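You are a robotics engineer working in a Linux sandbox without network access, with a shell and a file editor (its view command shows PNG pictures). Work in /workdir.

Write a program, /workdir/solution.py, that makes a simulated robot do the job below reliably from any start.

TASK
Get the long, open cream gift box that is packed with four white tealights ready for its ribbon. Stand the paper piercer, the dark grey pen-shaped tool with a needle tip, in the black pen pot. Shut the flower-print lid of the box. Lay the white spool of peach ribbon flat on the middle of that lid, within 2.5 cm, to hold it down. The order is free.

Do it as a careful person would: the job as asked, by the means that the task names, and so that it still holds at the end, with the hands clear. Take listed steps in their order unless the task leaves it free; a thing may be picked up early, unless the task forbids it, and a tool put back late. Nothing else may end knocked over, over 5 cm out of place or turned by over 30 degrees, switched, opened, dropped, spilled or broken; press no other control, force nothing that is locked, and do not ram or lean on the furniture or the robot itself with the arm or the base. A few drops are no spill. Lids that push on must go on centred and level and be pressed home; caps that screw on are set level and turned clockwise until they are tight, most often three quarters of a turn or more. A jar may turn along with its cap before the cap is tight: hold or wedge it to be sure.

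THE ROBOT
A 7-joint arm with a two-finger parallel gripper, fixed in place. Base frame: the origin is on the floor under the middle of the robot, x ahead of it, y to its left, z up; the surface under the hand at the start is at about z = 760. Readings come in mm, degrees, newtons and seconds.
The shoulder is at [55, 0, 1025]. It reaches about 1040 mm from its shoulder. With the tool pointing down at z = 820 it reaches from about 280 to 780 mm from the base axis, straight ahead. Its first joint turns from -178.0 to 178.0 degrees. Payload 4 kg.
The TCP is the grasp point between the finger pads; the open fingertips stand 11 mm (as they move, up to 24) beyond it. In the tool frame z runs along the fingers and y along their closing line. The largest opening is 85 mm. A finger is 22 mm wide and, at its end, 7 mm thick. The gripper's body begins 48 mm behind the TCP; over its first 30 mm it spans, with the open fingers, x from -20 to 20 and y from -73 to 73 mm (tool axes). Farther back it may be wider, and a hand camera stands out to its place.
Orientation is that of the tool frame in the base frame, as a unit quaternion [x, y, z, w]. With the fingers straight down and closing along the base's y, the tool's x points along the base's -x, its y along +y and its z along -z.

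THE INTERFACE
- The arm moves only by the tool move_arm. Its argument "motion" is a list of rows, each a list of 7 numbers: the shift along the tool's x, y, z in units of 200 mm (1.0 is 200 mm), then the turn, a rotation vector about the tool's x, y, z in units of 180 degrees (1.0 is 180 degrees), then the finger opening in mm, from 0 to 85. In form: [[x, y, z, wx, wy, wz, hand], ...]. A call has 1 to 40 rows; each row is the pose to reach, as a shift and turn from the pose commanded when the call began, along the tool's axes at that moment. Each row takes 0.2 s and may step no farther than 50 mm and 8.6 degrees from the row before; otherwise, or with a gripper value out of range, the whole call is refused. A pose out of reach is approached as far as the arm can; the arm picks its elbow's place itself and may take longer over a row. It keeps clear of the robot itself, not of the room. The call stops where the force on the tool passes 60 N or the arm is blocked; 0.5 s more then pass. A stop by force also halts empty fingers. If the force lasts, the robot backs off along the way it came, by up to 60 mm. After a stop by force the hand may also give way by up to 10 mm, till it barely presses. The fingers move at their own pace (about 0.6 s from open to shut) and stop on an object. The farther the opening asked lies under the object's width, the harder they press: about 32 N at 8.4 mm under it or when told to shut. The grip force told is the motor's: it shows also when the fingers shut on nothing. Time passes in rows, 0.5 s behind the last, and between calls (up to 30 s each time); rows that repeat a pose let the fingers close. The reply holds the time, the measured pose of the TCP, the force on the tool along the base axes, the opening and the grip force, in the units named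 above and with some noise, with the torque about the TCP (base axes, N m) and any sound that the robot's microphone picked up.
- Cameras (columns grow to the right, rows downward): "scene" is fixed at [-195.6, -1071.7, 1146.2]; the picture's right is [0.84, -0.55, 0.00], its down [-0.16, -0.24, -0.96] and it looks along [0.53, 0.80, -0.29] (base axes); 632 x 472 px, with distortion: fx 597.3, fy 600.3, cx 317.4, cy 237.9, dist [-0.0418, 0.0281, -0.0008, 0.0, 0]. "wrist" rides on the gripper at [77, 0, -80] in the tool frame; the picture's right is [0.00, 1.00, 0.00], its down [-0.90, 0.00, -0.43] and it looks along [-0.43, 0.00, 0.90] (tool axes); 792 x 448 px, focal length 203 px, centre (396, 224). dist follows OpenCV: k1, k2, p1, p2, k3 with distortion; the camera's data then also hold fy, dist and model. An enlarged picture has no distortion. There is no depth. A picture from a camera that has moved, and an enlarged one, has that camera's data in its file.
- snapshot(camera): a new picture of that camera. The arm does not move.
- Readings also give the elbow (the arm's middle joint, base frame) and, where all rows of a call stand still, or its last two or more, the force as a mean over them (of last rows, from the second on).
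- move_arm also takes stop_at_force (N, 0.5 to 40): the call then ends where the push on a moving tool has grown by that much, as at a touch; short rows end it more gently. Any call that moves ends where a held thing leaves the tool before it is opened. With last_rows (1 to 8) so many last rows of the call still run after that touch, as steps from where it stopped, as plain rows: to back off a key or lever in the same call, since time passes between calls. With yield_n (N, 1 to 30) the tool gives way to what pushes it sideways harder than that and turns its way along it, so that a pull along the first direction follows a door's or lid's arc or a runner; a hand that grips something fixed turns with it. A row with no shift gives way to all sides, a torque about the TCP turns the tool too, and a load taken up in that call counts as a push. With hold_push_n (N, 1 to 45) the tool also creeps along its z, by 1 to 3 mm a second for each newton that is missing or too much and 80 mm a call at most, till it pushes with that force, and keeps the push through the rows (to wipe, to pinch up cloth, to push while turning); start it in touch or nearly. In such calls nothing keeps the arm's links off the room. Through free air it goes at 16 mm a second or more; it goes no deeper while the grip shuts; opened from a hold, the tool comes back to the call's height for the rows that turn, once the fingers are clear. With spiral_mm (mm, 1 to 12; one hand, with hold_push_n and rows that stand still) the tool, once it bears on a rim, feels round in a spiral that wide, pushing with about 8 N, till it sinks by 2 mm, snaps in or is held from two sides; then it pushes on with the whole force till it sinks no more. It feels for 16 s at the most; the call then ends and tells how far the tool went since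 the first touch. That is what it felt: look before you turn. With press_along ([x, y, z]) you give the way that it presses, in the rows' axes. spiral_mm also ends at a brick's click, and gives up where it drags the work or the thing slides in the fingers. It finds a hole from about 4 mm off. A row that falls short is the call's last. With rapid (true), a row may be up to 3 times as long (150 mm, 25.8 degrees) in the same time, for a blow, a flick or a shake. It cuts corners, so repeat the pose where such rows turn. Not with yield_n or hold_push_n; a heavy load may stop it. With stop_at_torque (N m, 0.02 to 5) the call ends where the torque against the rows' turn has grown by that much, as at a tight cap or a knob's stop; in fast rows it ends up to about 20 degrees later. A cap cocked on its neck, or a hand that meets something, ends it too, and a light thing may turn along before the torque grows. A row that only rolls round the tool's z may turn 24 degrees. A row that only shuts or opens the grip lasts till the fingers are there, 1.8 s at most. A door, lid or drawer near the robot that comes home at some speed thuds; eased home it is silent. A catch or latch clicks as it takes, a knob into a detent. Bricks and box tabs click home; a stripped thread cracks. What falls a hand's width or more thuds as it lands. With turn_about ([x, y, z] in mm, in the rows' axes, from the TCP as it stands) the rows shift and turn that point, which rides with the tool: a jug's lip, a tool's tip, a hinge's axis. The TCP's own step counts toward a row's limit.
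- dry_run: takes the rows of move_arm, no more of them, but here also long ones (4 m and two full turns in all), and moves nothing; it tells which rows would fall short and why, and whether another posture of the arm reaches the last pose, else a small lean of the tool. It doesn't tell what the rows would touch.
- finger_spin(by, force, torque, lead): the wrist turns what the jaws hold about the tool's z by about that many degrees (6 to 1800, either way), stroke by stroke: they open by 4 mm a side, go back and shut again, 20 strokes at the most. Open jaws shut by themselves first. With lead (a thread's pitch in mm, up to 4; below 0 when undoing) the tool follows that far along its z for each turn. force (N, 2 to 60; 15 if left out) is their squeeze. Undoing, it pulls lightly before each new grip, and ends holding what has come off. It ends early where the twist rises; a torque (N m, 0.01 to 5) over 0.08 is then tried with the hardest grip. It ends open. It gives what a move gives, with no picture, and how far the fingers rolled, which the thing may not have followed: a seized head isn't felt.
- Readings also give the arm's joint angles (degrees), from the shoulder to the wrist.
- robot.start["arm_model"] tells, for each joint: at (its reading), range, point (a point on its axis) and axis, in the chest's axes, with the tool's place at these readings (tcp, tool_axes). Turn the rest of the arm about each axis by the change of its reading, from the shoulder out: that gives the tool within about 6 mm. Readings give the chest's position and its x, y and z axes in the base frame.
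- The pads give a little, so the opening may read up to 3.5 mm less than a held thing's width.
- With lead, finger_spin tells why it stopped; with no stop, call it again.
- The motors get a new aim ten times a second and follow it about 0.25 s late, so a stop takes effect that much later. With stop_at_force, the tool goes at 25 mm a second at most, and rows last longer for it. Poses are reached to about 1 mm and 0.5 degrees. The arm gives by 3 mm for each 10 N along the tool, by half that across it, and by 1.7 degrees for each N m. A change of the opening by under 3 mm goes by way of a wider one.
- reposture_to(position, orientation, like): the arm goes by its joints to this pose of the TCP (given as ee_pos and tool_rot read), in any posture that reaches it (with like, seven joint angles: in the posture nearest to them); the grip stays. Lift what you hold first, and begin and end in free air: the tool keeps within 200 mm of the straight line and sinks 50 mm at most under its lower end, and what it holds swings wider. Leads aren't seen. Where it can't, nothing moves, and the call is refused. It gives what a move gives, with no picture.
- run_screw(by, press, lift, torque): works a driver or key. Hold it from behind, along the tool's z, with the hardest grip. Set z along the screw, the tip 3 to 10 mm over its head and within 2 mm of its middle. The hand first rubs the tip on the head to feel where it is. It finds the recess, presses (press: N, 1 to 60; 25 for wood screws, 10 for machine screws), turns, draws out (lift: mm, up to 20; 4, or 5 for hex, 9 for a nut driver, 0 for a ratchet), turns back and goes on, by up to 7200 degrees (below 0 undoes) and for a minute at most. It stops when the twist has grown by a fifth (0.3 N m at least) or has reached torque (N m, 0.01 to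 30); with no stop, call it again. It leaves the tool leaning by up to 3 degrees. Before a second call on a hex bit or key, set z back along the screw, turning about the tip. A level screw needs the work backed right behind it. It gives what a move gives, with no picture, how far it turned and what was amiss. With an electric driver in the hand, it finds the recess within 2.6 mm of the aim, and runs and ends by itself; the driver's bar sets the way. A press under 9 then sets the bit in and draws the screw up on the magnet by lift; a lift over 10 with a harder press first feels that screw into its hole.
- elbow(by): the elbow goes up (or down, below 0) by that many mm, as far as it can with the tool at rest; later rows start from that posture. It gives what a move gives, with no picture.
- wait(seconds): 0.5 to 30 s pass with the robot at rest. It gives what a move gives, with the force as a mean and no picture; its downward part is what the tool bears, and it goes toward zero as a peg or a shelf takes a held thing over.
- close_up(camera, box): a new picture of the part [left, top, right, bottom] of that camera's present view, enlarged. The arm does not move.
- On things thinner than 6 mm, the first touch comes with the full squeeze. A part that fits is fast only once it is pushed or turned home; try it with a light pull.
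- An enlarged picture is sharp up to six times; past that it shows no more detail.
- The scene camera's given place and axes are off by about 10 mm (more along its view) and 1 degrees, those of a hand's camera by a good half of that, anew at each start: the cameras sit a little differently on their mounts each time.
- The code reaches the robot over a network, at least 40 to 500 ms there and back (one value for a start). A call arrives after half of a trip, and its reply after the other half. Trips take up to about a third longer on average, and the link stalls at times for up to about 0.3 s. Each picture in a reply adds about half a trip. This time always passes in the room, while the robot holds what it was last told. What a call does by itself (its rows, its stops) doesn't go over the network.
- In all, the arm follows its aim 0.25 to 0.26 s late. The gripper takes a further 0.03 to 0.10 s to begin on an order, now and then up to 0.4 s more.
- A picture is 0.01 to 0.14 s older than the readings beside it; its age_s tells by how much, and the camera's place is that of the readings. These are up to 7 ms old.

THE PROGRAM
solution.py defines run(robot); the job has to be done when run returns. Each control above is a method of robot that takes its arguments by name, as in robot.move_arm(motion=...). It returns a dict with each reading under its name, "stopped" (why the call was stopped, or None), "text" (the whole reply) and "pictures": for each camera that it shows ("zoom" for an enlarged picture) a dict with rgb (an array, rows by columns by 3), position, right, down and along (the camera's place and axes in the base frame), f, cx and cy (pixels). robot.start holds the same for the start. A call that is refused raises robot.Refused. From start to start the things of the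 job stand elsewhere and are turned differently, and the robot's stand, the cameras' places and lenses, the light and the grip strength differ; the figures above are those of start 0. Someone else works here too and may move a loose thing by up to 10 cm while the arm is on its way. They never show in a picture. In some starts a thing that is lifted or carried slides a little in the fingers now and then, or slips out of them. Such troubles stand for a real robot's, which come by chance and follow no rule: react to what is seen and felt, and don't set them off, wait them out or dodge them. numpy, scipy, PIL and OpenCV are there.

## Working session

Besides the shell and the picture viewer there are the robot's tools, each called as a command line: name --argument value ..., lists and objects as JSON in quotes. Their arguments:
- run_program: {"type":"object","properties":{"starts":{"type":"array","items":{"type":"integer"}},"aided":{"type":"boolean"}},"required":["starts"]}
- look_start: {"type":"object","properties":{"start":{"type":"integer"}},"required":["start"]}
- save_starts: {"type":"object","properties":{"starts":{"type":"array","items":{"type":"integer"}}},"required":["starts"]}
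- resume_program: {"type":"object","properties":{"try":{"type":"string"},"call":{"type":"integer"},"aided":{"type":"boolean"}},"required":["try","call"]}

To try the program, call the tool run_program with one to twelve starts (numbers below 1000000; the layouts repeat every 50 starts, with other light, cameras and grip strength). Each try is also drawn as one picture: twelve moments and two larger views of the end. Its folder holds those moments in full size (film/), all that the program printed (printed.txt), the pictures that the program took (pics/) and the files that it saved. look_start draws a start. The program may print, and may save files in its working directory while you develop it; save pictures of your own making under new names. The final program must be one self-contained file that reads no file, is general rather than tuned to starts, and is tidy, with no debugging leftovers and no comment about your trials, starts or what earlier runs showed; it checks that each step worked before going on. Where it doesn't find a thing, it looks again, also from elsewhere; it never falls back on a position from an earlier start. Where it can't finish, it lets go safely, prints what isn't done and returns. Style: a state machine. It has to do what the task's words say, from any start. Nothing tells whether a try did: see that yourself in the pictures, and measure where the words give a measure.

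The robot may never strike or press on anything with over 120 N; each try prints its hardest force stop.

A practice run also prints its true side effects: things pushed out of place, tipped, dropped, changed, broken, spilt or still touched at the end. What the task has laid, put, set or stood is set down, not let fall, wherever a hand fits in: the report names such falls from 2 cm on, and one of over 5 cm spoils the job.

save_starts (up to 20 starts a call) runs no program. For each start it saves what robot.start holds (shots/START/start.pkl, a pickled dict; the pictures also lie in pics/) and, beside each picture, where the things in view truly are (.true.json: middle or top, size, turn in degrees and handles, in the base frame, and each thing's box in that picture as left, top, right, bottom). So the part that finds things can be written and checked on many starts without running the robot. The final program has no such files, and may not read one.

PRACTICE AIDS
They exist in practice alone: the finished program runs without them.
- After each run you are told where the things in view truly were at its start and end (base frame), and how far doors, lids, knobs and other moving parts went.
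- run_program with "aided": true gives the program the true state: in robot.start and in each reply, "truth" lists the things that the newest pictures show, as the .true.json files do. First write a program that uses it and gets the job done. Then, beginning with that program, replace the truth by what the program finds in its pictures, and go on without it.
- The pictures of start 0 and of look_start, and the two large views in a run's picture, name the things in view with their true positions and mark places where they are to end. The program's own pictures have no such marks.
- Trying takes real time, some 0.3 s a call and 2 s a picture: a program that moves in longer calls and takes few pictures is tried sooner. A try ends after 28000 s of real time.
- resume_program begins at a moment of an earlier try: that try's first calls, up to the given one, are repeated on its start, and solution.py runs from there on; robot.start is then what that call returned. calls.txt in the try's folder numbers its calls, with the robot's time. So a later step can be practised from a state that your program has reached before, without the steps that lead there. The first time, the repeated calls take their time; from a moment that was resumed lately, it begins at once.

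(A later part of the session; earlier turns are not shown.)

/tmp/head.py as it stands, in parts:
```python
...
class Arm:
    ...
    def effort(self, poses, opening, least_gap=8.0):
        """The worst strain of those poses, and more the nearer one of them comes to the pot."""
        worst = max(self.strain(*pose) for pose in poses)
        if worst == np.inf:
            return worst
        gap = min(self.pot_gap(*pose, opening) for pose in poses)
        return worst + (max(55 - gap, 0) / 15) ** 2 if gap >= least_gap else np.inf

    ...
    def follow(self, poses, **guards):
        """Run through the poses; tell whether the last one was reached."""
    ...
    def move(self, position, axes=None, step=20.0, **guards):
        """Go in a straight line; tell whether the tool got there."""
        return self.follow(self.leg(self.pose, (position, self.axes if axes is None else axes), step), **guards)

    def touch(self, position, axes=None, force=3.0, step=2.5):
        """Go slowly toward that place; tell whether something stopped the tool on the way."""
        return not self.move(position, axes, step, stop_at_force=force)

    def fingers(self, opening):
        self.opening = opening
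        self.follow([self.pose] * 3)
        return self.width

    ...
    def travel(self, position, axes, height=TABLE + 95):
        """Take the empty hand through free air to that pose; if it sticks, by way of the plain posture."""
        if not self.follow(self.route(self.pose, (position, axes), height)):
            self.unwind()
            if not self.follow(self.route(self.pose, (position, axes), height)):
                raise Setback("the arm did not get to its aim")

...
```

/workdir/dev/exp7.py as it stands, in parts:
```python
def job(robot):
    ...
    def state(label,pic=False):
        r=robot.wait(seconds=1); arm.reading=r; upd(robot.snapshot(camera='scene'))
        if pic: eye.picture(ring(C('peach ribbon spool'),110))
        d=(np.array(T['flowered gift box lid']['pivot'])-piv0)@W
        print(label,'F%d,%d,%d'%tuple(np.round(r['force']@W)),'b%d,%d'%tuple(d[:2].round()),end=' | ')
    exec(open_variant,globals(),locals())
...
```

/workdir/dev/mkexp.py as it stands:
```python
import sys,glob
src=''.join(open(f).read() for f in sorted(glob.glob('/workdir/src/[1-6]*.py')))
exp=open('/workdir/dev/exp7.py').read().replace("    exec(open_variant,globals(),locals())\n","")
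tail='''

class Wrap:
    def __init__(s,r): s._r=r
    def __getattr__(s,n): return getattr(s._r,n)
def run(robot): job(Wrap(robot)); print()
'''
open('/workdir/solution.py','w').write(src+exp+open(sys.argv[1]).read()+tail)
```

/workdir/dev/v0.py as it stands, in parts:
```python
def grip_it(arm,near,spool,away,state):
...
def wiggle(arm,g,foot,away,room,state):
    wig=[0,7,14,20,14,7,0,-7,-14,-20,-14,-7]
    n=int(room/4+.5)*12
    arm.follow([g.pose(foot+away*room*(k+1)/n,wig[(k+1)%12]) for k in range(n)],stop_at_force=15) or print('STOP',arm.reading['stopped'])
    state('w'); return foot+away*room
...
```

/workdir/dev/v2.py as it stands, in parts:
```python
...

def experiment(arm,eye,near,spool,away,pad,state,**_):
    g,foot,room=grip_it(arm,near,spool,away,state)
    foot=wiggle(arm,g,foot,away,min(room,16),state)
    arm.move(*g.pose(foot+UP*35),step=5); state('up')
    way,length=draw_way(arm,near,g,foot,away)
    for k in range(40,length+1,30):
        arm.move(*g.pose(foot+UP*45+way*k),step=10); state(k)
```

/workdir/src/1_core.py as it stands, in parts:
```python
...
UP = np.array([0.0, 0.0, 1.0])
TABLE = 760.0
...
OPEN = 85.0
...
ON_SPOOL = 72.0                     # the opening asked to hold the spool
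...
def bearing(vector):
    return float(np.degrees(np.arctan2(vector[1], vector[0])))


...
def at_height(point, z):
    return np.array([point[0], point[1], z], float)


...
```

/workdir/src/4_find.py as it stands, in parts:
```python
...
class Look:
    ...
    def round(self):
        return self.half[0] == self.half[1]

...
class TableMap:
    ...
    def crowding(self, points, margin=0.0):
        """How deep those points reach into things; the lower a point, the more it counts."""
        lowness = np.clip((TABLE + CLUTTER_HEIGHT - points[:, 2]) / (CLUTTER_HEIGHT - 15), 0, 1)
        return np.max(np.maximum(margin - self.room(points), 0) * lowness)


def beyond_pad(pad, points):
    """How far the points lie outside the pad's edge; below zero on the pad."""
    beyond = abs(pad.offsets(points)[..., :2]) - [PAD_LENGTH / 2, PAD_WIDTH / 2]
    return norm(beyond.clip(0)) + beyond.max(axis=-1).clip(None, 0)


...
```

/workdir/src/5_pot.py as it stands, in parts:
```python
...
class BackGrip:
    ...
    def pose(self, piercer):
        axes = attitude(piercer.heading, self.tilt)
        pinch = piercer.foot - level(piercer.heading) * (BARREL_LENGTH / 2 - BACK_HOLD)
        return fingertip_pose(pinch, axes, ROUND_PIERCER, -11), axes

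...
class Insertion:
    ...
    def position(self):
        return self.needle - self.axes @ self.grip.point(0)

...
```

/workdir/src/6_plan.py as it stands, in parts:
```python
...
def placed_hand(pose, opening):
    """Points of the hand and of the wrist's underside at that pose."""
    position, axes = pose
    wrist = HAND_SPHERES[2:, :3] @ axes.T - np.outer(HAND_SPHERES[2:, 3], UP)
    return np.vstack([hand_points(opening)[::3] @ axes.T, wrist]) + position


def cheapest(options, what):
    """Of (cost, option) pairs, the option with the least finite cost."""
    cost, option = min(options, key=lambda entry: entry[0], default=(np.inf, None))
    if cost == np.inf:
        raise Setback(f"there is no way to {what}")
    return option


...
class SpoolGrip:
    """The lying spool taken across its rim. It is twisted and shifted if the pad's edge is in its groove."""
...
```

```bash
cd /workdir; ls dev runs | tr '\n' ' '; for r in runs/01[0-7]_start{5,7,9,13}; do [ -f $r/printed.txt ] && echo "== $r" && head -c 420 $r/printed.txt; done 2>/dev/null | cut -c1-420 | head -120
```

```text
dev: aided1.py base.py build.sh data.py ed.py exp1.py exp2.py exp3.py exp4.py exp5.py exp6.py exp7.py mkexp.py mont.py off.py spy.py tile.py tr.sh v0.py v1.py v2.py  runs: 002_start1 004_start3 005_start3 006_start3 007_start2 007_start27 007_start4 007_start5 008_start3 008_start4 009_start0 009_start1 009_start10 009_start12 009_start16 009_start2 009_start20 009_start27 009_start29 009_start5 009_start6 009_start9 010_start0 010_start3 011_start0 011_start3 012_start0 012_start11 012_start13 012_start14 012_start15 012_start7 012_start8 012_start9 013_start13 013_start5 013_start7 013_start9 014_start13 014_start5 014_start7 014_start9 015_start13 015_start5 015_start7 015_start9 016_start13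 016_start5 016_start7 016_start9 017_start13 017_start5 018_start1 018_start4 019_start4 020_start4 021_start0 021_start3 021_start4 021_start5 022_start13 022_start2 022_start23 022_start7 022_start8 022_start9 023_start13 023_start5 023_start7 023_start9 024_start13 024_start5 024_start7 025_start13 025_start5 025_start7 025_start9 == runs/013_start5
grip -10 20
descent touched 4.196681612327552
open [0.5, 0.0, 0.0] 85.0 | shut [-0.2, 1.0, 1.5] 82.8 | drawn [-2.6, 0.5, 0.5] 82.8 | pad [ 7. -8. -1.]
lifted [-1.7, -0.3, -3.5] 82.8 | pad [11. -9.  1.] 14
touch True 0.9966816123276203
spool off [ 3.7 -4.   2. ] 24
== runs/014_start5
pry 1.8 -90 0 12
side [ 0.7  -0.69  0.21] touch True 0.4 press [-1.7, 2.3, 4.4] 0.1 | [-2.7, 3.1, 7.5] 8.3 [-0.4, 0.8, 7.1] 18.0 [-1.4, 3.3, 8.3] 25.3 [-1.7, 1.6, 7.4] 32.7 
spool moved -0.7 766.0 piercer moved [ 0.  0. -1.]
grip -10 20 descent touched 4.2 open [0.4, -0.2, 1.2] 85.3 | lifted [0.2, 0.9, -3.0] 82.5 | 3
== runs/015_start5
grip -10 20 descent touched 4.5 open [0.1, -0.2, -0.5] 85.1 | strain inf tipped [-0.3, -0.4, -1.2] 82.9 | 16 drawn [-2.1, 0.3, -0.9] 82.9 | lifted [0.9, 0.4, -1.2] 82.9 | 36
piercer moved [ 12. -10.  -2.]
touch True 7.6 spool off [  4.7 -12.   -9. ] 8
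== runs/016_start5
grip 4.5 0 -62 35 down False -2.5 open [-0.4, 0.4, 2.1] 85.0 | True twisted [0.1, 1.8, 3.9] 82.2 | 0 lifted [0.1, 0.1, -0.6] 82.2 | 0
piercer moved [14. 12. -2.]
touch True 1.5 spool off [ 4.7 -0.  -4. ] 14
== runs/017_start5
grip 4.5 0 -62 35 down True -0.9 open [-0.7, 0.3, -0.3] 85.1 | True twisted [0.1, -0.2, 0.0] 82.2 | 0 
start [-0.1, 0.5, 0.6] [11, 13, -2] | o10 [0.7, 0.2, -1.2] [11, 13, -2] | up [-1.0, 0.1, -0.9] [11, 13, -2] | 40 [1.1, 0.3, -0.8] [11, 13, -2] | 80 [-0.8, 1.6, -1.7] [11, 13, -2] | 120 [0.3, -0.1, -0.9] [11, 13, -2] | 150 [-0.4, 0.4, -0.4] [11, 13, -2] | 180 [0.7, -0.6, -0.5] [11, 13, -2] | 210 [0.2, -0.4, -1.0] [11== runs/012_start7
plan 3.0 (60, 230, 10) [ 2 -2  9]
touched False needle height 4.294851352542992
piercer [64.0, -510.0, 827.0] 73 pens moved
spool descent touched 4.02090573960686
spool width 82.9 82.9
touch False -8.125
spool off [  2.6   2.8 -19. ] 0
== runs/013_start7
{'stopped': None, 'text': 'every row is in reach', 'every row is in reach': '', 'pictures': {}}
{'stopped': None, 'text': 'would fall short: row 2, 3 (row 2: joint 4 at its end (1 is at the shoulder); short by 1.0 mm and 25.0 degrees; no clear posture reaches the last pose from here)', 'would fall short': 'row 2, 3 (row 2: joint 4 at its end (1 is at the shoulder); short by 1.0 mm and 25.0 degrees; no clear posture r== runs/014_start7
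pry 0.1 -90 0 4
side [0.71 0.71 0.07] touch True -0.1 press [-1.2, 2.3, 5.9] 0.0 | [-0.9, 1.5, 7.5] 8.1 [-2.2, -0.6, 6.8] 16.2 [-3.8, -3.0, 8.1] 24.8 [-3.9, -3.0, 8.7] 34.4 
spool moved 2.8 767.0 piercer moved [1. 0. 0.]
grip 210 0 open [-0.3, 0.5, 0.3] 85.3 | lifted [-0.7, 0.9, -3.6] 82.1 | 1
== runs/015_start7
grip 210 0 open [1.0, -0.5, -0.9] 85.2 | strain 0.2 tipped [0.0, 0.5, -0.1] 82.0 | 18 drawn [-0.9, -1.9, 2.2] 82.0 | lifted [0.8, 0.3, -0.4] 82.0 | 0
piercer moved [ 4.  8. -1.]
touch True 0.4 spool off [ 0.6 -1.2  6. ] 0
== runs/016_start7
grip 0.6 190 242 0 down True -0.8 open [-0.2, -0.3, 0.1] 85.2 | True twisted [-0.2, -0.9, 3.3] 82.4 | 0 lifted [-0.5, -0.8, -0.1] 82.4 | 0
piercer moved [ 5. -8. -1.]
touch True 0.4 spool off [-0.4 -0.2  5. ] 0
== runs/012_start9
plan 2.1 (50, 190, -5) [4 0 4]
lost in carry 10.1 [ 423. -412. 1052.]
SETBACK the arm did not get to its aim
== runs/013_start9
grip -10 25
descent touched 4.263283612863233
open [0.1, 0.4, -0.2] 85.4 | shut [1.2, -1.4, 2.5] 82.6 | drawn [-4.0, -0.2, 1.2] 82.6 | pad [0. 0. 0.]
lifted [-0.9, -0.1, -3.9] 82.6 | pad [0. 0. 0.] 1
touch False -8.51835819356836
spool off [  3.6   1.8 -19. ] 0
== runs/014_start9
pry 2.9 -90 0 20
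side [ 0.94 -0.    0.34] touch True 0.8 press [-1.4, 0.7, 4.7] 0.0 | [-1.2, -0.3, 5.9] 7.6 [-2.3, 0.4, 7.1] 16.2 [-5.0, -0.1, 7.2] 23.8 [-2.6, 1.6, 7.3] 32.4 
spool moved -1.0 766.0 piercer moved [0. 0. 0.]
grip -10 25 descent touched 4.3 open [-0.4, -0.1, 0.0] 85.2 | lifted [0.8, 0.8, -3.2] 82.5 | 1
== runs/015_start9
grip -10 25 descent touched 4.1 open [0.0, 0.1, 0.8] 85.4 | strain inf tipped [-0.1, 0.8, -2.7] 82.8 | 15 drawn [1.0, -0.4, -0.5] 82.8 | lifted [-0.3, -0.4, -4.0] 82.8 | 4
piercer moved [ 5.  0. 13.]
== runs/016_start9
grip inf -10 -62 0 descent touched 45.3 down True 41.2 open [0.0, 0.8, 0.2] 85.4 | Traceback (most recent call last):
  File "<frozen runpy>", line 203, in _run_module_as_main
  File "<frozen runpy>", line 88, in _run_code
  File "solution.py", line 489, in run
    try: job(robot)
         ~~~^^^^^^^
  File== runs/012_start13
plan 2.4 (50, 40, -5) [ 4 10  4]
slipped in shift 0.2
touched True needle height 3.1147680610973794
piercer [226.0, -429.0, 830.0] 99 pens moved
spool descent touched 4.320905739606815
spool width 82.5 71.7
spool lost 71.7
spool descent touched 4.120905739606883
spool width 83.5 83.5
touch True 10.100000000000136
spool off [ -1.4  -9.2 -10. ] 4
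== runs/013_start13
Traceback (most recent call last):
  File "solution.py", line 489, in run
    try: job(robot)
         ~~~^^^^^^^
  File "solution.py", line 513, in job
    c=C('peach ribbon spool'); pad0=C('grid pad');== runs/014_start13
pry 0.2 -90 0 4
side [0.71 0.71 0.07] touch True -1.1 press [-0.5, 1.2, 5.6] 0.3 | [-1.3, -1.2, 6.4] 7.8 [-1.5, -3.2, 7.6] 16.1 [-1.0, -0.8, 12.0] 24.1 [-3.4, -1.7, 6.8] 32.2 
spool moved 94.8 767.0 piercer moved [0. 0. 0.]
grip 210 0 open [-0.1, 0.0, 0.4] 84.7 | lifted [-1.1, -0.6, 0.5] 82.8 | 1
touch True -0.6 spool off [-0.4  0.8  5. ] 1
== runs/015_start13
grip -30 0 descent touched 3.0 open [-0.6, -0.5, 0.4] 85.3 | strain 0.5 tipped [-1.1, 0.9, 0.3] 82.4 | 14 drawn [-1.3, -1.1, -1.4] 82.4 | lifted [0.0, -0.8, -3.7] 82.4 | 3
piercer moved [18.  8.  3.]
== runs/016_start13
grip 17.5 190 242 0 down True -0.7 open [-1.0, 0.3, 0.3] 85.0 | True twisted [-0.4, 0.1, 2.5] 83.0 | 0 lifted [-0.3, -1.2, -3.7] 83.0 | 0
piercer moved [9. 1. 5.]
== runs/017_start13
grip 17.5 190 242 0 down True -0.6 open [-0.1, 0.9, 0.9] 85.0 | True twisted [-1.2, -1.0, 1.8] 82.6 | 0 
start [-0.1, -0.4, 2.3] [7, -6, -3] | 10 [-0.1, -1.0, -1.5] [8, 0, -3] | 20 [-0.5, -0.7, 0.3] [10, 4, -3] | 40 [-0.1, -0.3, 0.2] [10, 4, -3] | 70 [0.1, -0.3, -0.1] [10, 4, -3] | 100 [0.5, -0.2, 0.0] [10, 4, -3] | 130 [0.7, -0.3, 0.6] [10, 4, -3] | 160 [-0.4, -0.5, -0.1] [10, 4, -3] | 190 [-0.3, 0.8, -0.4] [10, 4, 
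```

```bash
cd /workdir; python - <<'E'
s=open('dev/exp7.py').read()
s=s.replace("'b%d,%d'%tuple(d[:2].round())","'b%d,%d,%d'%tuple(d.round())")
open('dev/exp7.py','w').write(s)
open('dev/v3.py','w').write(open('dev/v0.py').read()+'''
def experiment(arm,eye,near,spool,away,pad,state,**_):
    g,foot,room=grip_it(arm,near,spool,away,state)
    foot=wiggle(arm,g,foot,away,room,state)
    arm.move(*g.pose(foot+UP*35),step=5); state('up')
    base=spool.foot+away*20
    for k in range(65,230,20):
        arm.move(*g.pose(base+UP*k),step=6); state(k)
''')
E
python dev/mkexp.py dev/v3.py
```

```text
(no output)
```

run_program --starts '[9,7,13]' --aided true

```text
start 9: the program ran to its end; ended at 80 s after 52 calls; force stops 0; side effects: tape runner was pushed out of place; bone folder was pushed out of place; grid pad was pushed out of place; finished gift was pushed out of place; peach spool is still touched; peach spool doesn't lie flat; picture: runs/026_start9/film.png
truly, at the start (base frame, mm): paper piercer middle [730.0, -265.0, 771.0], turned -63.0 degrees; pen pot top [463.0, -578.0, 764.0], turned -168.0 degrees; flowered gift box lid middle [665.0, -207.0, 806.0], turned to 110.7 degrees (shut 0.0, open 135.0); peach ribbon spool middle [892.0, -187.0, 766.0], turned 2.0 degrees; tealight middle [636.0, -193.0, 773.0], turned -23.0 degrees; tealight middle [643.0, -230.0, 773.0], turned 44.0 degrees; flowered gift box middle [639.0, -212.0, 775.0], turned -79.0 degrees; tealight middle [629.0, -156.0, 773.0], turned -90.0 degrees; tealight middle [650.0, -268.0, 773.0], turned 111.0 degrees; grid pad middle [719.0, -297.0, 763.0], turned -90.0 degrees; pencil middle [472.0, -548.0, 849.0], turned -106.0 degrees; bone folder middle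 [678.0, -406.0, 768.0], turned -148.0 degrees; pen middle [443.0, -557.0, 835.0], turned -48.0 degrees; marker pen middle [480.0, -577.0, 831.0], turned -62.0 degrees; pen middle [435.0, -583.0, 835.0], turned 14.0 degrees; finished gift middle [795.0, -341.0, 782.0], turned -131.0 degrees
truly, at the end (base frame, mm): paper piercer middle [636.0, -271.0, 774.0], turned -112.0 degrees; flowered gift box lid middle [639.0, -202.0, 807.0], turned to 111.3 degrees (shut 0.0, open 135.0); peach ribbon spool middle [913.0, -187.0, 989.0], turned 2.0 degrees; ribbon middle [886.0, -213.0, 888.0], its own corners [[899.0, -219.0, 990.0], [902.0, -219.0, 981.0], [893.0, -268.0, 826.0], [885.0, -271.0, 831.0]], 30% lying open; tealight middle [980.0, -208.0, 771.0], turned 113.0 degrees; tealight middle [979.0, -162.0, 771.0], turned 47.0 degrees; finished gift middle [798.0, -355.0, 861.0], turned -136.0 degrees; tealight middle [977.0, -116.0, 771.0], turned -20.0 degrees; tealight tray middle [1015.0, -137.0, 770.0], turned -86.0 degrees; tealight middle [1042.0, -206.0, 771.0], turned 22.0 degrees; tealight middle [1041.0, -160.0, 771.0], turned -45.0 degrees; tealight middle [976.0, -70.0, 771.0], turned -87.0 degrees; grid pad middle [752.0, -304.0, 818.0], turned -98.0 degrees; tealight middle [1039.0, -114.0, 771.0], turned -112.0 degrees; tealight middle [1038.0, -67.0, 771.0], turned -179.0 degrees; green gift box lid middle [933.0, -390.0, 779.0], turned to -0.0 degrees (shut 0.0, open 135.0)
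truly, parts that move: flowered gift box lid turns from 0 (shut) to 135 (open) degrees: 110.7 at the start, 110.7 to 111.5 on the way, 111.3 at the end; green gift box lid turns from 0 (shut) to 135 (open) degrees: -0 at the start, -0 to -0 on the way, -0 at the end
edge 37.4 away 0 0 35 grip F0,1,1 b0,0,0 | room 14 w F0,2,0 b9,-1,0 | up F-1,-1,-4 b8,-1,9 | 65 F0,0,-4 b15,3,16 | 85 F0,1,-4 b17,5,21 | 105 F-1,0,-4 b32,8,2 | 125 F0,0,-4 b30,8,8 | 145 F-1,0,-4 b31,7,14 | 165 F-1,0,-4 b45,2,14 | 185 F0,0,-4 b42,3,19 | 205 F0,0,-4 b40,2,24 | 225 F0,0,-3 b-24,7,0 |

start 7: the program ran to its end; ended at 102 s after 53 calls; force stops 0; side effects: peach spool is still touched; picture: runs/026_start7/film.png
truly, at the start (base frame, mm): paper piercer middle [365.0, -670.0, 771.0], turned -109.0 degrees; pen pot top [55.0, -529.0, 764.0], turned 38.0 degrees; flowered gift box lid middle [361.0, -583.0, 807.0], turned to 110.0 degrees (shut 0.0, open 135.0); peach ribbon spool middle [450.0, -441.0, 767.0], turned 143.0 degrees; pencil middle [51.0, -497.0, 849.0], turned -81.0 degrees; pen middle [78.0, -512.0, 835.0], turned -140.0 degrees; pen middle [82.0, -539.0, 835.0], turned 158.0 degrees; pencil middle [60.0, -560.0, 849.0], turned 100.0 degrees; pen middle [29.0, -518.0, 835.0], turned -26.0 degrees; marker pen middle [41.0, -537.0, 831.0], turned 144.0 degrees; pen pot middle [55.0, -529.0, 809.0], turned 38.0 degrees; tealight middle [371.0, -521.0, 774.0], turned -135.0 degrees; tealight middle [350.0, -552.0, 774.0], turned -68.0 degrees; flowered gift box middle [339.0, -568.0, 775.0], turned -124.0 degrees; tealight middle [328.0, -583.0, 774.0], turned -1.0 degrees; tealight middle [307.0, -615.0, 774.0], turned 66.0 degrees
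truly, at the end (base frame, mm): paper piercer middle [364.0, -670.0, 770.0], turned -109.0 degrees; pen pot top [55.0, -529.0, 764.0], turned 38.0 degrees; flowered gift box lid middle [359.0, -585.0, 806.0], turned to 111.4 degrees (shut 0.0, open 135.0); peach ribbon spool middle [463.0, -427.0, 990.0], turned 142.0 degrees; ribbon middle [449.0, -446.0, 818.0], its own corners [[494.0, -411.0, 994.0], [494.0, -411.0, 985.0], [453.0, -424.0, 761.0], [454.0, -422.0, 770.0]], 33% lying open; tealight middle [367.0, -525.0, 773.0], turned -135.0 degrees; chipboard tag middle [541.0, -329.0, 761.0], turned -127.0 degrees; bead pot lid middle [578.0, -567.0, 784.0], turned -135.0 degrees; chipboard tag middle [601.0, -375.0, 761.0], turned -141.0 degrees; tealight middle [346.0, -556.0, 773.0], turned -68.0 degrees; bead pot middle [580.0, -569.0, 773.0], turned -135.0 degrees; flowered gift box middle [337.0, -570.0, 774.0], turned -125.0 degrees; chipboard tag middle [640.0, -442.0, 761.0], turned -123.0 degrees; tealight middle [326.0, -586.0, 773.0], turned -1.0 degrees; tealight middle [305.0, -617.0, 773.0], turned 66.0 degrees; grid pad middle [332.0, -685.0, 762.0], turned -135.0 degrees
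truly, parts that move: flowered gift box lid turns from 0 (shut) to 135 (open) degrees: 110 at the start, 110 to 111.4 on the way, 111.4 at the end
edge 38.1 away 46 180 5 grip F2,-1,2 b0,0,1 | room 40 w F0,0,2 b-3,0,-1 | up F0,0,0 b-3,0,-1 | 65 F0,1,0 b-3,0,-1 | 85 F-1,0,-1 b-3,0,-1 | 105 F0,1,-1 b-3,0,-1 | 125 F0,0,0 b-3,0,-1 | 145 F0,0,0 b-3,0,-1 | 165 F1,0,-1 b-3,0,-1 | 185 F1,1,-1 b-3,0,-1 | 205 F1,0,0 b-3,0,-1 | 225 F1,0,0 b-3,0,-1 |

start 13: the program ran to its end; ended at 90 s after 53 calls; force stops 0; side effects: pearl pot was pushed out of place; grid pad was pushed out of place; peach spool is still touched; peach ribbon is still touched; picture: runs/026_start13/film.png
truly, at the start (base frame, mm): paper piercer middle [365.0, -600.0, 772.0], turned -109.0 degrees; pen pot top [214.0, -444.0, 764.0], turned -13.0 degrees; flowered gift box lid middle [360.0, -512.0, 808.0], turned to 110.0 degrees (shut 0.0, open 135.0); peach ribbon spool middle [515.0, -438.0, 767.0], turned 54.0 degrees; pencil middle [235.0, -420.0, 849.0], turned -132.0 degrees; pen middle [206.0, -417.0, 835.0], turned -77.0 degrees; pen middle [241.0, -451.0, 835.0], turned 169.0 degrees; pencil middle [192.0, -468.0, 849.0], turned 49.0 degrees; pen middle [223.0, -471.0, 835.0], turned 107.0 degrees; marker pen middle [198.0, -438.0, 831.0], turned 94.0 degrees; pen pot middle [214.0, -444.0, 809.0], turned -13.0 degrees; tealight middle [371.0, -450.0, 776.0], turned -135.0 degrees; tealight middle [349.0, -481.0, 775.0], turned -68.0 degrees; flowered gift box middle [339.0, -497.0, 776.0], turned -124.0 degrees; tealight middle [328.0, -513.0, 775.0], turned -1.0 degrees; tealight middle [307.0, -544.0, 775.0], turned 66.0 degrees
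truly, at the end (base frame, mm): paper piercer middle [373.0, -560.0, 786.0], turned -103.0 degrees; pen pot top [214.0, -444.0, 764.0], turned -13.0 degrees; flowered gift box lid middle [363.0, -477.0, 825.0], turned to 114.8 degrees (shut 0.0, open 135.0); peach ribbon spool middle [530.0, -423.0, 989.0], turned 54.0 degrees; ribbon middle [523.0, -437.0, 961.0], its own corners [[547.0, -453.0, 994.0], [547.0, -453.0, 984.0], [506.0, -420.0, 841.0], [496.0, -420.0, 841.0]], 32% lying open; bead pot lid middle [594.0, -474.0, 785.0], turned -102.0 degrees; bead pot middle [597.0, -474.0, 774.0], turned -102.0 degrees; tealight middle [363.0, -420.0, 795.0], turned -132.0 degrees; chipboard tag middle [640.0, -371.0, 761.0], turned -123.0 degrees; chipboard tag middle [601.0, -304.0, 761.0], turned -141.0 degrees; tealight middle [345.0, -452.0, 793.0], turned -65.0 degrees; flowered gift box middle [340.0, -461.0, 794.0], turned -120.0 degrees; chipboard tag middle [541.0, -258.0, 761.0], turned -127.0 degrees; tealight middle [327.0, -483.0, 791.0], turned 3.0 degrees; tealight middle [310.0, -513.0, 789.0], turned 70.0 degrees; grid pad middle [348.0, -572.0, 777.0], turned -131.0 degrees
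truly, parts that move: flowered gift box lid turns from 0 (shut) to 135 (open) degrees: 110 at the start, 110 to 114.8 on the way, 114.8 at the end
edge 35.1 away 46 180 0 grip F0,-1,2 b0,0,-1 | room 40 STOP stopped in row 17: the force on the tool changed by as much as was asked; the commanded pose now lies on the row's line, as far along as the tool got
w F0,0,0 b21,1,-2 | up F0,1,-1 b30,2,-2 | 65 F-1,0,-2 b31,8,-2 | 85 F-1,0,-3 b30,8,11 | 105 F0,0,-3 b32,23,19 | 125 F-1,0,-3 b29,24,33 | 145 F0,0,-4 b26,24,47 | 165 F0,0,0 b27,24,18 | 185 F0,0,0 b27,24,18 | 205 F0,0,1 b27,24,18 | 225 F0,-1,-1 b27,24,18 |
```

```bash
cd /workdir; python - <<'E'
open('dev/v4.py','w').write('''
def envelope(a):
    a=np.radians(min(abs(a),77)); return 49.5*np.sin(a)+11*np.cos(a)
def experiment(arm,eye,near,spool,away,pad,state,**_):
    foot=spool.foot; opts=[]; edge=beyond_pad(pad,foot)
    def place(a): return foot+away*(max(envelope(a)-edge-4,0) if a<0 else 0)
    for side,first,last,tilt in product((0,180),(24,12,0),(-150,-120,-100,-80,-65,-55),range(0,56,5)):
        g=SpoolGrip(bearing(away)+side+first,tilt)
        poses=[g.entry(foot)]+[g.pose(place(a),a-first) for a in np.linspace(first,last,7)]
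        opts.append((arm.effort(poses,OPEN)+(tilt/40)**2+max(near.crowding(placed_hand(p,OPEN),-3) for p in poses)/4+(last-first)/25,(g,first,last)))
    g,first,last=cheapest(opts,'x'); print(first,last,g.tilt,end=' ')
    entry,axes=g.entry(foot); position=g.pose(foot)[0]
    arm.travel(entry+UP*45,axes,TABLE+110); arm.touch(entry,step=5)
    arm.touch(at_height(position,entry[2]),force=8,step=4); arm.touch(position-UP*2,step=1.5); arm.move(at_height(position,arm.position[2]+1))
    arm.fingers(ON_SPOOL); foot=foot+arm.position-position; state('grip',True)
    angles=np.arange(first,last-1,-3.)
    for part in np.array_split(angles,int(len(angles)/12)+1):
        arm.follow([g.pose(place(a),a-first) for a in part],stop_at_force=15) or print('STOP',arm.reading['stopped'])
        state(part[-1],True)
    foot=place(last)+away*6; spin=last-first
    arm.move(*g.pose(foot+UP*8,spin),step=3); 
    for z in (25,50):
        arm.move(*g.pose(foot+UP*z,spin),step=5); state(f'up{z}',True)
        if arm.reading['force'][2]<-2.4: return
    for k in (60,120,180,240):
        arm.move(*g.pose(foot+UP*(50+min(k*.4,35))-away*k,spin),step=15); state(f'in{k}')
''')
E
python dev/mkexp.py dev/v4.py
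```

```text
(no output)
```

run_program --starts '[9,7,13,5]' --aided true

```text
start 9: the program crashed; ended at 18 s after 10 calls; force stops 0; side effects: none; picture: runs/027_start9/film.png
truly, at the start (base frame, mm): paper piercer middle [730.0, -265.0, 771.0], turned -63.0 degrees; pen pot top [463.0, -578.0, 764.0], turned -168.0 degrees; flowered gift box lid middle [665.0, -207.0, 806.0], turned to 110.7 degrees (shut 0.0, open 135.0); peach ribbon spool middle [892.0, -187.0, 766.0], turned 2.0 degrees; tealight middle [636.0, -193.0, 773.0], turned -23.0 degrees; tealight middle [643.0, -230.0, 773.0], turned 44.0 degrees; flowered gift box middle [639.0, -212.0, 775.0], turned -79.0 degrees; tealight middle [629.0, -156.0, 773.0], turned -90.0 degrees; tealight middle [650.0, -268.0, 773.0], turned 111.0 degrees; grid pad middle [719.0, -297.0, 763.0], turned -90.0 degrees; pencil middle [472.0, -548.0, 849.0], turned -106.0 degrees; bone folder middle [678.0, -406.0, 768.0], turned -148.0 degrees; pen middle [443.0, -557.0, 835.0], turned -48.0 degrees; marker pen middle [480.0, -577.0, 831.0], turned -62.0 degrees; pen middle [435.0, -583.0, 835.0], turned 14.0 degrees; finished gift middle [795.0, -341.0, 782.0], turned -131.0 degrees
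truly, at the end (base frame, mm): paper piercer middle [730.0, -265.0, 771.0], turned -63.0 degrees; flowered gift box lid middle [665.0, -207.0, 806.0], turned to 110.7 degrees (shut 0.0, open 135.0); peach ribbon spool middle [892.0, -187.0, 766.0], turned 2.0 degrees; tealight middle [636.0, -193.0, 773.0], turned -23.0 degrees; flowered gift box middle [639.0, -212.0, 775.0], turned -79.0 degrees; tealight middle [629.0, -156.0, 773.0], turned -90.0 degrees; tealight middle [643.0, -230.0, 773.0], turned 44.0 degrees; bead pot lid middle [810.0, -42.0, 784.0], turned -90.0 degrees; tealight middle [650.0, -268.0, 773.0], turned 111.0 degrees; grid pad middle [719.0, -297.0, 763.0], turned -90.0 degrees; bead pot middle [813.0, -42.0, 773.0], turned -90.0 degrees; ribbon middle [890.0, -188.0, 769.0], its own corners [[879.0, -219.0, 771.0], [879.0, -219.0, 762.0], [921.0, -207.0, 764.0], [922.0, -208.0, 773.0]], 17% lying open; finished gift middle [795.0, -341.0, 782.0], turned -131.0 degrees; tealight middle [974.0, -164.0, 771.0], turned 46.0 degrees; tealight middle [974.0, -210.0, 771.0], turned 112.0 degrees; tealight middle [973.0, -118.0, 771.0], turned -21.0 degrees
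truly, parts that move: flowered gift box lid turns from 0 (shut) to 135 (open) degrees: 110.7 at the start, 110.7 to 110.7 on the way, 110.7 at the end
edge 37.4 away 0 Traceback (most recent call last):
  File "<frozen runpy>", line 203, in _run_module_as_main
  File "<frozen runpy>", line 88, in _run_code
  File "solution.py", line 1235, in run
    def run(robot): job(Wrap(robot)); print()
                    ~~~^^^^^^^^^^^^^
  File "solution.py", line 1203, in job
    experiment(**locals())
    ~~~~~~~~~~^^^^^^^^^^^^
  File "solution.py", line 1214, in experiment
    g,first,last=cheapest(opts,'x'); print(first,last,g.tilt,end=' ')
                 ~~~~~~~~^^^^^^^^^^
  File "solution.py", line 1019, in cheapest
    raise Setback(f"there is no way to {what}")
<run_path>.Setback: there is no way to x

start 7: the program ran to its end; ended at 93 s after 60 calls; force stops 0; side effects: peach spool is still touched; picture: runs/027_start7/film.png
truly, at the start (base frame, mm): paper piercer middle [365.0, -670.0, 771.0], turned -109.0 degrees; pen pot top [55.0, -529.0, 764.0], turned 38.0 degrees; flowered gift box lid middle [361.0, -583.0, 807.0], turned to 110.0 degrees (shut 0.0, open 135.0); peach ribbon spool middle [450.0, -441.0, 767.0], turned 143.0 degrees; pencil middle [51.0, -497.0, 849.0], turned -81.0 degrees; pen middle [78.0, -512.0, 835.0], turned -140.0 degrees; pen middle [82.0, -539.0, 835.0], turned 158.0 degrees; pencil middle [60.0, -560.0, 849.0], turned 100.0 degrees; pen middle [29.0, -518.0, 835.0], turned -26.0 degrees; marker pen middle [41.0, -537.0, 831.0], turned 144.0 degrees; pen pot middle [55.0, -529.0, 809.0], turned 38.0 degrees; tealight middle [371.0, -521.0, 774.0], turned -135.0 degrees; tealight middle [350.0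, -552.0, 774.0], turned -68.0 degrees; flowered gift box middle [339.0, -568.0, 775.0], turned -124.0 degrees; tealight middle [328.0, -583.0, 774.0], turned -1.0 degrees; tealight middle [307.0, -615.0, 774.0], turned 66.0 degrees
truly, at the end (base frame, mm): paper piercer middle [350.0, -654.0, 770.0], turned -104.0 degrees; pen pot top [55.0, -529.0, 764.0], turned 38.0 degrees; flowered gift box lid middle [338.0, -566.0, 806.0], turned to 110.0 degrees (shut 0.0, open 135.0); peach ribbon spool middle [293.0, -603.0, 851.0], turned -29.0 degrees; ribbon middle [293.0, -605.0, 854.0], its own corners [[266.0, -624.0, 856.0], [266.0, -624.0, 847.0], [311.0, -634.0, 854.0], [305.0, -636.0, 861.0]], 19% lying open; tealight middle [287.0, -603.0, 773.0], turned 70.0 degrees; flowered gift box middle [315.0, -553.0, 774.0], turned -120.0 degrees; tealight middle [324.0, -537.0, 773.0], turned -63.0 degrees; grid pad middle [319.0, -670.0, 762.0], turned -131.0 degrees; tealight middle [343.0, -504.0, 773.0], turned -131.0 degrees; bone folder middle [218.0, -726.0, 768.0], turned 171.0 degrees; finished gift middle [348.0, -753.0, 782.0], turned -172.0 degrees; pen middle [82.0, -539.0, 835.0], turned 158.0 degrees; pen middle [78.0, -512.0, 835.0], turned -140.0 degrees; pencil middle [60.0, -560.0, 849.0], turned 100.0 degrees; pen pot middle [55.0, -529.0, 809.0], turned 38.0 degrees
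truly, parts that move: flowered gift box lid turns from 0 (shut) to 135 (open) degrees: 110 at the start, 110 to 110.4 on the way, 110 at the end
edge 38.1 away 46 24 -150 0 grip F0,0,2 b0,0,0 | -9.0 F-1,-2,2 b-2,15,0 | -45.0 F0,0,4 b-4,27,-1 | -81.0 F0,0,4 b-4,28,-1 | -117.0 F-1,0,4 b-4,28,-1 | -150.0 F0,0,3 b-4,28,-1 | up25 F0,0,0 b-4,28,-1 | up50 F0,-1,0 b-4,28,-1 | in60 F1,1,-1 b-4,28,-1 | in120 F1,0,0 b-4,28,-1 | in180 F0,0,0 b-4,28,-1 | in240 F0,0,0 b-4,28,-1 |

start 13: the program ran to its end; ended at 83 s after 60 calls; force stops 0; side effects: peach spool is still touched; peach ribbon is still touched; picture: runs/027_start13/film.png
truly, at the start (base frame, mm): paper piercer middle [365.0, -600.0, 772.0], turned -109.0 degrees; pen pot top [214.0, -444.0, 764.0], turned -13.0 degrees; flowered gift box lid middle [360.0, -512.0, 808.0], turned to 110.0 degrees (shut 0.0, open 135.0); peach ribbon spool middle [515.0, -438.0, 767.0], turned 54.0 degrees; pencil middle [235.0, -420.0, 849.0], turned -132.0 degrees; pen middle [206.0, -417.0, 835.0], turned -77.0 degrees; pen middle [241.0, -451.0, 835.0], turned 169.0 degrees; pencil middle [192.0, -468.0, 849.0], turned 49.0 degrees; pen middle [223.0, -471.0, 835.0], turned 107.0 degrees; marker pen middle [198.0, -438.0, 831.0], turned 94.0 degrees; pen pot middle [214.0, -444.0, 809.0], turned -13.0 degrees; tealight middle [371.0, -450.0, 776.0], turned -135.0 degrees; tealight middle [349.0, -481.0, 775.0], turned -68.0 degrees; flowered gift box middle [339.0, -497.0, 776.0], turned -124.0 degrees; tealight middle [328.0, -513.0, 775.0], turned -1.0 degrees; tealight middle [307.0, -544.0, 775.0], turned 66.0 degrees
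truly, at the end (base frame, mm): paper piercer middle [341.0, -583.0, 770.0], turned -103.0 degrees; pen pot top [209.0, -441.0, 764.0], turned -14.0 degrees; flowered gift box lid middle [328.0, -496.0, 806.0], turned to 110.6 degrees (shut 0.0, open 135.0); peach ribbon spool middle [360.0, -598.0, 849.0], turned -118.0 degrees; ribbon middle [347.0, -587.0, 851.0], its own corners [[336.0, -575.0, 854.0], [335.0, -576.0, 845.0], [324.0, -610.0, 845.0], [325.0, -610.0, 854.0]], 36% lying open; grid pad middle [312.0, -600.0, 762.0], turned -129.0 degrees; finished gift middle [343.0, -683.0, 782.0], turned -171.0 degrees; tealight middle [278.0, -534.0, 773.0], turned 72.0 degrees; flowered gift box middle [305.0, -484.0, 774.0], turned -119.0 degrees; tealight middle [314.0, -467.0, 773.0], turned -62.0 degrees; bone folder middle [211.0, -658.0, 768.0], turned 172.0 degrees; tealight middle [332.0, -434.0, 773.0], turned -129.0 degrees; pen middle [218.0, -469.0, 835.0], turned 102.0 degrees; pen middle [237.0, -447.0, 835.0], turned -179.0 degrees; pencil middle [188.0, -465.0, 849.0], turned 49.0 degrees; pencil middle [231.0, -418.0, 849.0], turned -133.0 degrees
truly, parts that move: flowered gift box lid turns from 0 (shut) to 135 (open) degrees: 110 at the start, 110 to 110.6 on the way, 110.6 at the end
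edge 35.1 away 46 24 -150 10 grip F0,3,5 b0,0,-1 | -9.0 F-1,-2,3 b-3,13,-1 | -45.0 F1,-4,4 b-6,23,-1 | -81.0 F1,-3,5 b-7,25,-2 | -117.0 F-1,-3,6 b-11,33,-2 | -150.0 F-2,0,7 b-12,34,-2 | up25 F0,-1,-1 b-12,34,-2 | up50 F0,0,0 b-12,34,-2 | in60 F0,0,1 b-12,34,-2 | in120 F1,0,0 b-12,34,-2 | in180 F0,1,0 b-12,34,-2 | in240 F0,0,-1 b-12,34,-2 |

start 5: the program ran to its end; ended at 74 s after 52 calls; force stops 0; side effects: peach spool is still touched; picture: runs/027_start5/film.png
truly, at the start (base frame, mm): paper piercer middle [362.0, -594.0, 772.0], turned -108.0 degrees; pen pot top [128.0, -496.0, 764.0], turned 135.0 degrees; flowered gift box lid middle [356.0, -507.0, 807.0], turned to 112.9 degrees (shut 0.0, open 135.0); peach ribbon spool middle [551.0, -630.0, 766.0], turned 139.0 degrees; pencil middle [159.0, -487.0, 849.0], turned -163.0 degrees; pen middle [135.0, -468.0, 835.0], turned -105.0 degrees; pen middle [109.0, -475.0, 835.0], turned -43.0 degrees; tealight middle [366.0, -445.0, 774.0], turned -135.0 degrees; marker pen middle [138.0, -509.0, 831.0], turned -119.0 degrees; tealight middle [345.0, -477.0, 774.0], turned -67.0 degrees; pencil middle [97.0, -504.0, 849.0], turned 16.0 degrees; flowered gift box middle [333.0, -492.0, 775.0], turned -123.0 degrees; pen middle [120.0, -523.0, 835.0], turned 71.0 degrees; tealight middle [324.0, -509.0, 774.0], turned 0.0 degrees; pen pot middle [128.0, -496.0, 809.0], turned 135.0 degrees; tealight middle [303.0, -540.0, 774.0], turned 67.0 degrees
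truly, at the end (base frame, mm): paper piercer middle [372.0, -578.0, 770.0], turned -105.0 degrees; pen pot top [128.0, -496.0, 764.0], turned 135.0 degrees; flowered gift box lid middle [363.0, -493.0, 805.0], turned to 114.9 degrees (shut 0.0, open 135.0); peach ribbon spool middle [385.0, -472.0, 851.0], turned 61.0 degrees; ribbon middle [417.0, -493.0, 826.0], its own corners [[406.0, -500.0, 856.0], [406.0, -500.0, 846.0], [485.0, -478.0, 774.0], [484.0, -481.0, 765.0]], 56% lying open; tealight middle [350.0, -463.0, 773.0], turned -64.0 degrees; tealight middle [369.0, -430.0, 773.0], turned -132.0 degrees; flowered gift box middle [339.0, -478.0, 774.0], turned -121.0 degrees; tealight middle [331.0, -495.0, 773.0], turned 3.0 degrees; tealight middle [311.0, -528.0, 773.0], turned 70.0 degrees; grid pad middle [341.0, -595.0, 762.0], turned -131.0 degrees; bead pot lid middle [588.0, -483.0, 784.0], turned -143.0 degrees; finished gift middle [370.0, -677.0, 782.0], turned -172.0 degrees; bead pot middle [590.0, -485.0, 773.0], turned -143.0 degrees; pencil middle [159.0, -487.0, 849.0], turned -163.0 degrees; pen middle [135.0, -468.0, 835.0], turned -105.0 degrees
truly, parts that move: flowered gift box lid turns from 0 (shut) to 135 (open) degrees: 112.9 at the start, 112.9 to 114.9 on the way, 114.9 at the end; green gift box lid turns from 0 (shut) to 135 (open) degrees: -0 at the start, -0 to -0 on the way, -0 at the end
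edge 37.4 away -44 24 -55 30 grip F-2,-1,5 b0,0,-1 | 0.0 F-1,-2,3 b-3,9,-1 | -27.0 F0,-1,4 b-6,15,-1 | -54.0 F-2,0,5 b-6,15,-1 | up25 F0,-1,0 b-6,15,-1 | up50 F0,0,-1 b-6,15,-1 | in60 F0,1,1 b-6,15,-1 | in120 F0,-1,0 b-6,15,-1 | in180 F0,0,0 b-6,15,-1 | in240 F1,0,0 b-6,15,-1 |
```

```bash
cd /workdir; python - <<'E'
open('dev/v5.py','w').write('''
def experiment(arm,eye,near,spool,away,pad,state,**_):
    foot=spool.foot; opts=[]; along=-np.cross(UP,away); TOTAL=150; OUT=14; ROLL=25
    def place(a): return foot+away*OUT*a/TOTAL+along*ROLL*min(a/65,1)
    for side,first,last,tilt in product((0,180),(24,12,0),(-24,-12,0),range(0,56,5)):
        if first-last<24: continue
        g=SpoolGrip(bearing(away)+side+first,tilt)
        poses=[g.entry(foot)]+[g.pose(place(a),s) for a in (0,65,TOTAL) for s in (0,last-first)]
        opts.append((arm.effort(poses,OPEN)+(tilt/40)**2+max(near.crowding(placed_hand(p,OPEN),-3) for p in poses)/4+(last-first)/10,(g,first,last)))
    g,first,last=cheapest(opts,'x'); print(first,last,g.tilt,end=' ')
    entry,axes=g.entry(foot); position=g.pose(foot)[0]
    arm.travel(entry+UP*45,axes,TABLE+110); arm.touch(entry,step=5)
    arm.touch(at_height(position,entry[2]),force=8,step=4); arm.touch(position-UP*2,step=1.5); arm.move(at_height(position,arm.position[2]+1))
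    arm.fingers(ON_SPOOL); foot=foot+arm.position-position; state('grip',True)
    stroke=first-last; n=round(TOTAL/stroke); TOTAL=n*stroke
    for k in range(n):
        if k:
            arm.fingers(OPEN); arm.move(*g.pose(place(k*stroke))); arm.fingers(ON_SPOOL)
        arm.follow([g.pose(place(k*stroke+a),-a) for a in np.arange(3,stroke+1,3.)],stop_at_force=15) or print('STOP',arm.reading['stopped'])
        state(f'{k} w{arm.width}',True)
    foot=place(TOTAL); spin=-stroke
    for z in (8,25,50):
        arm.move(*g.pose(foot+UP*z,spin),step=5); state(f'up{z}',True)
        if arm.reading['force'][2]<-2.4: return
    for k in (60,120,180,240):
        arm.move(*g.pose(foot+UP*(50+min(k*.4,35))-away*k,spin),step=15); state(f'in{k}')
''')
E
python dev/mkexp.py dev/v5.py
```

```text
(no output)
```

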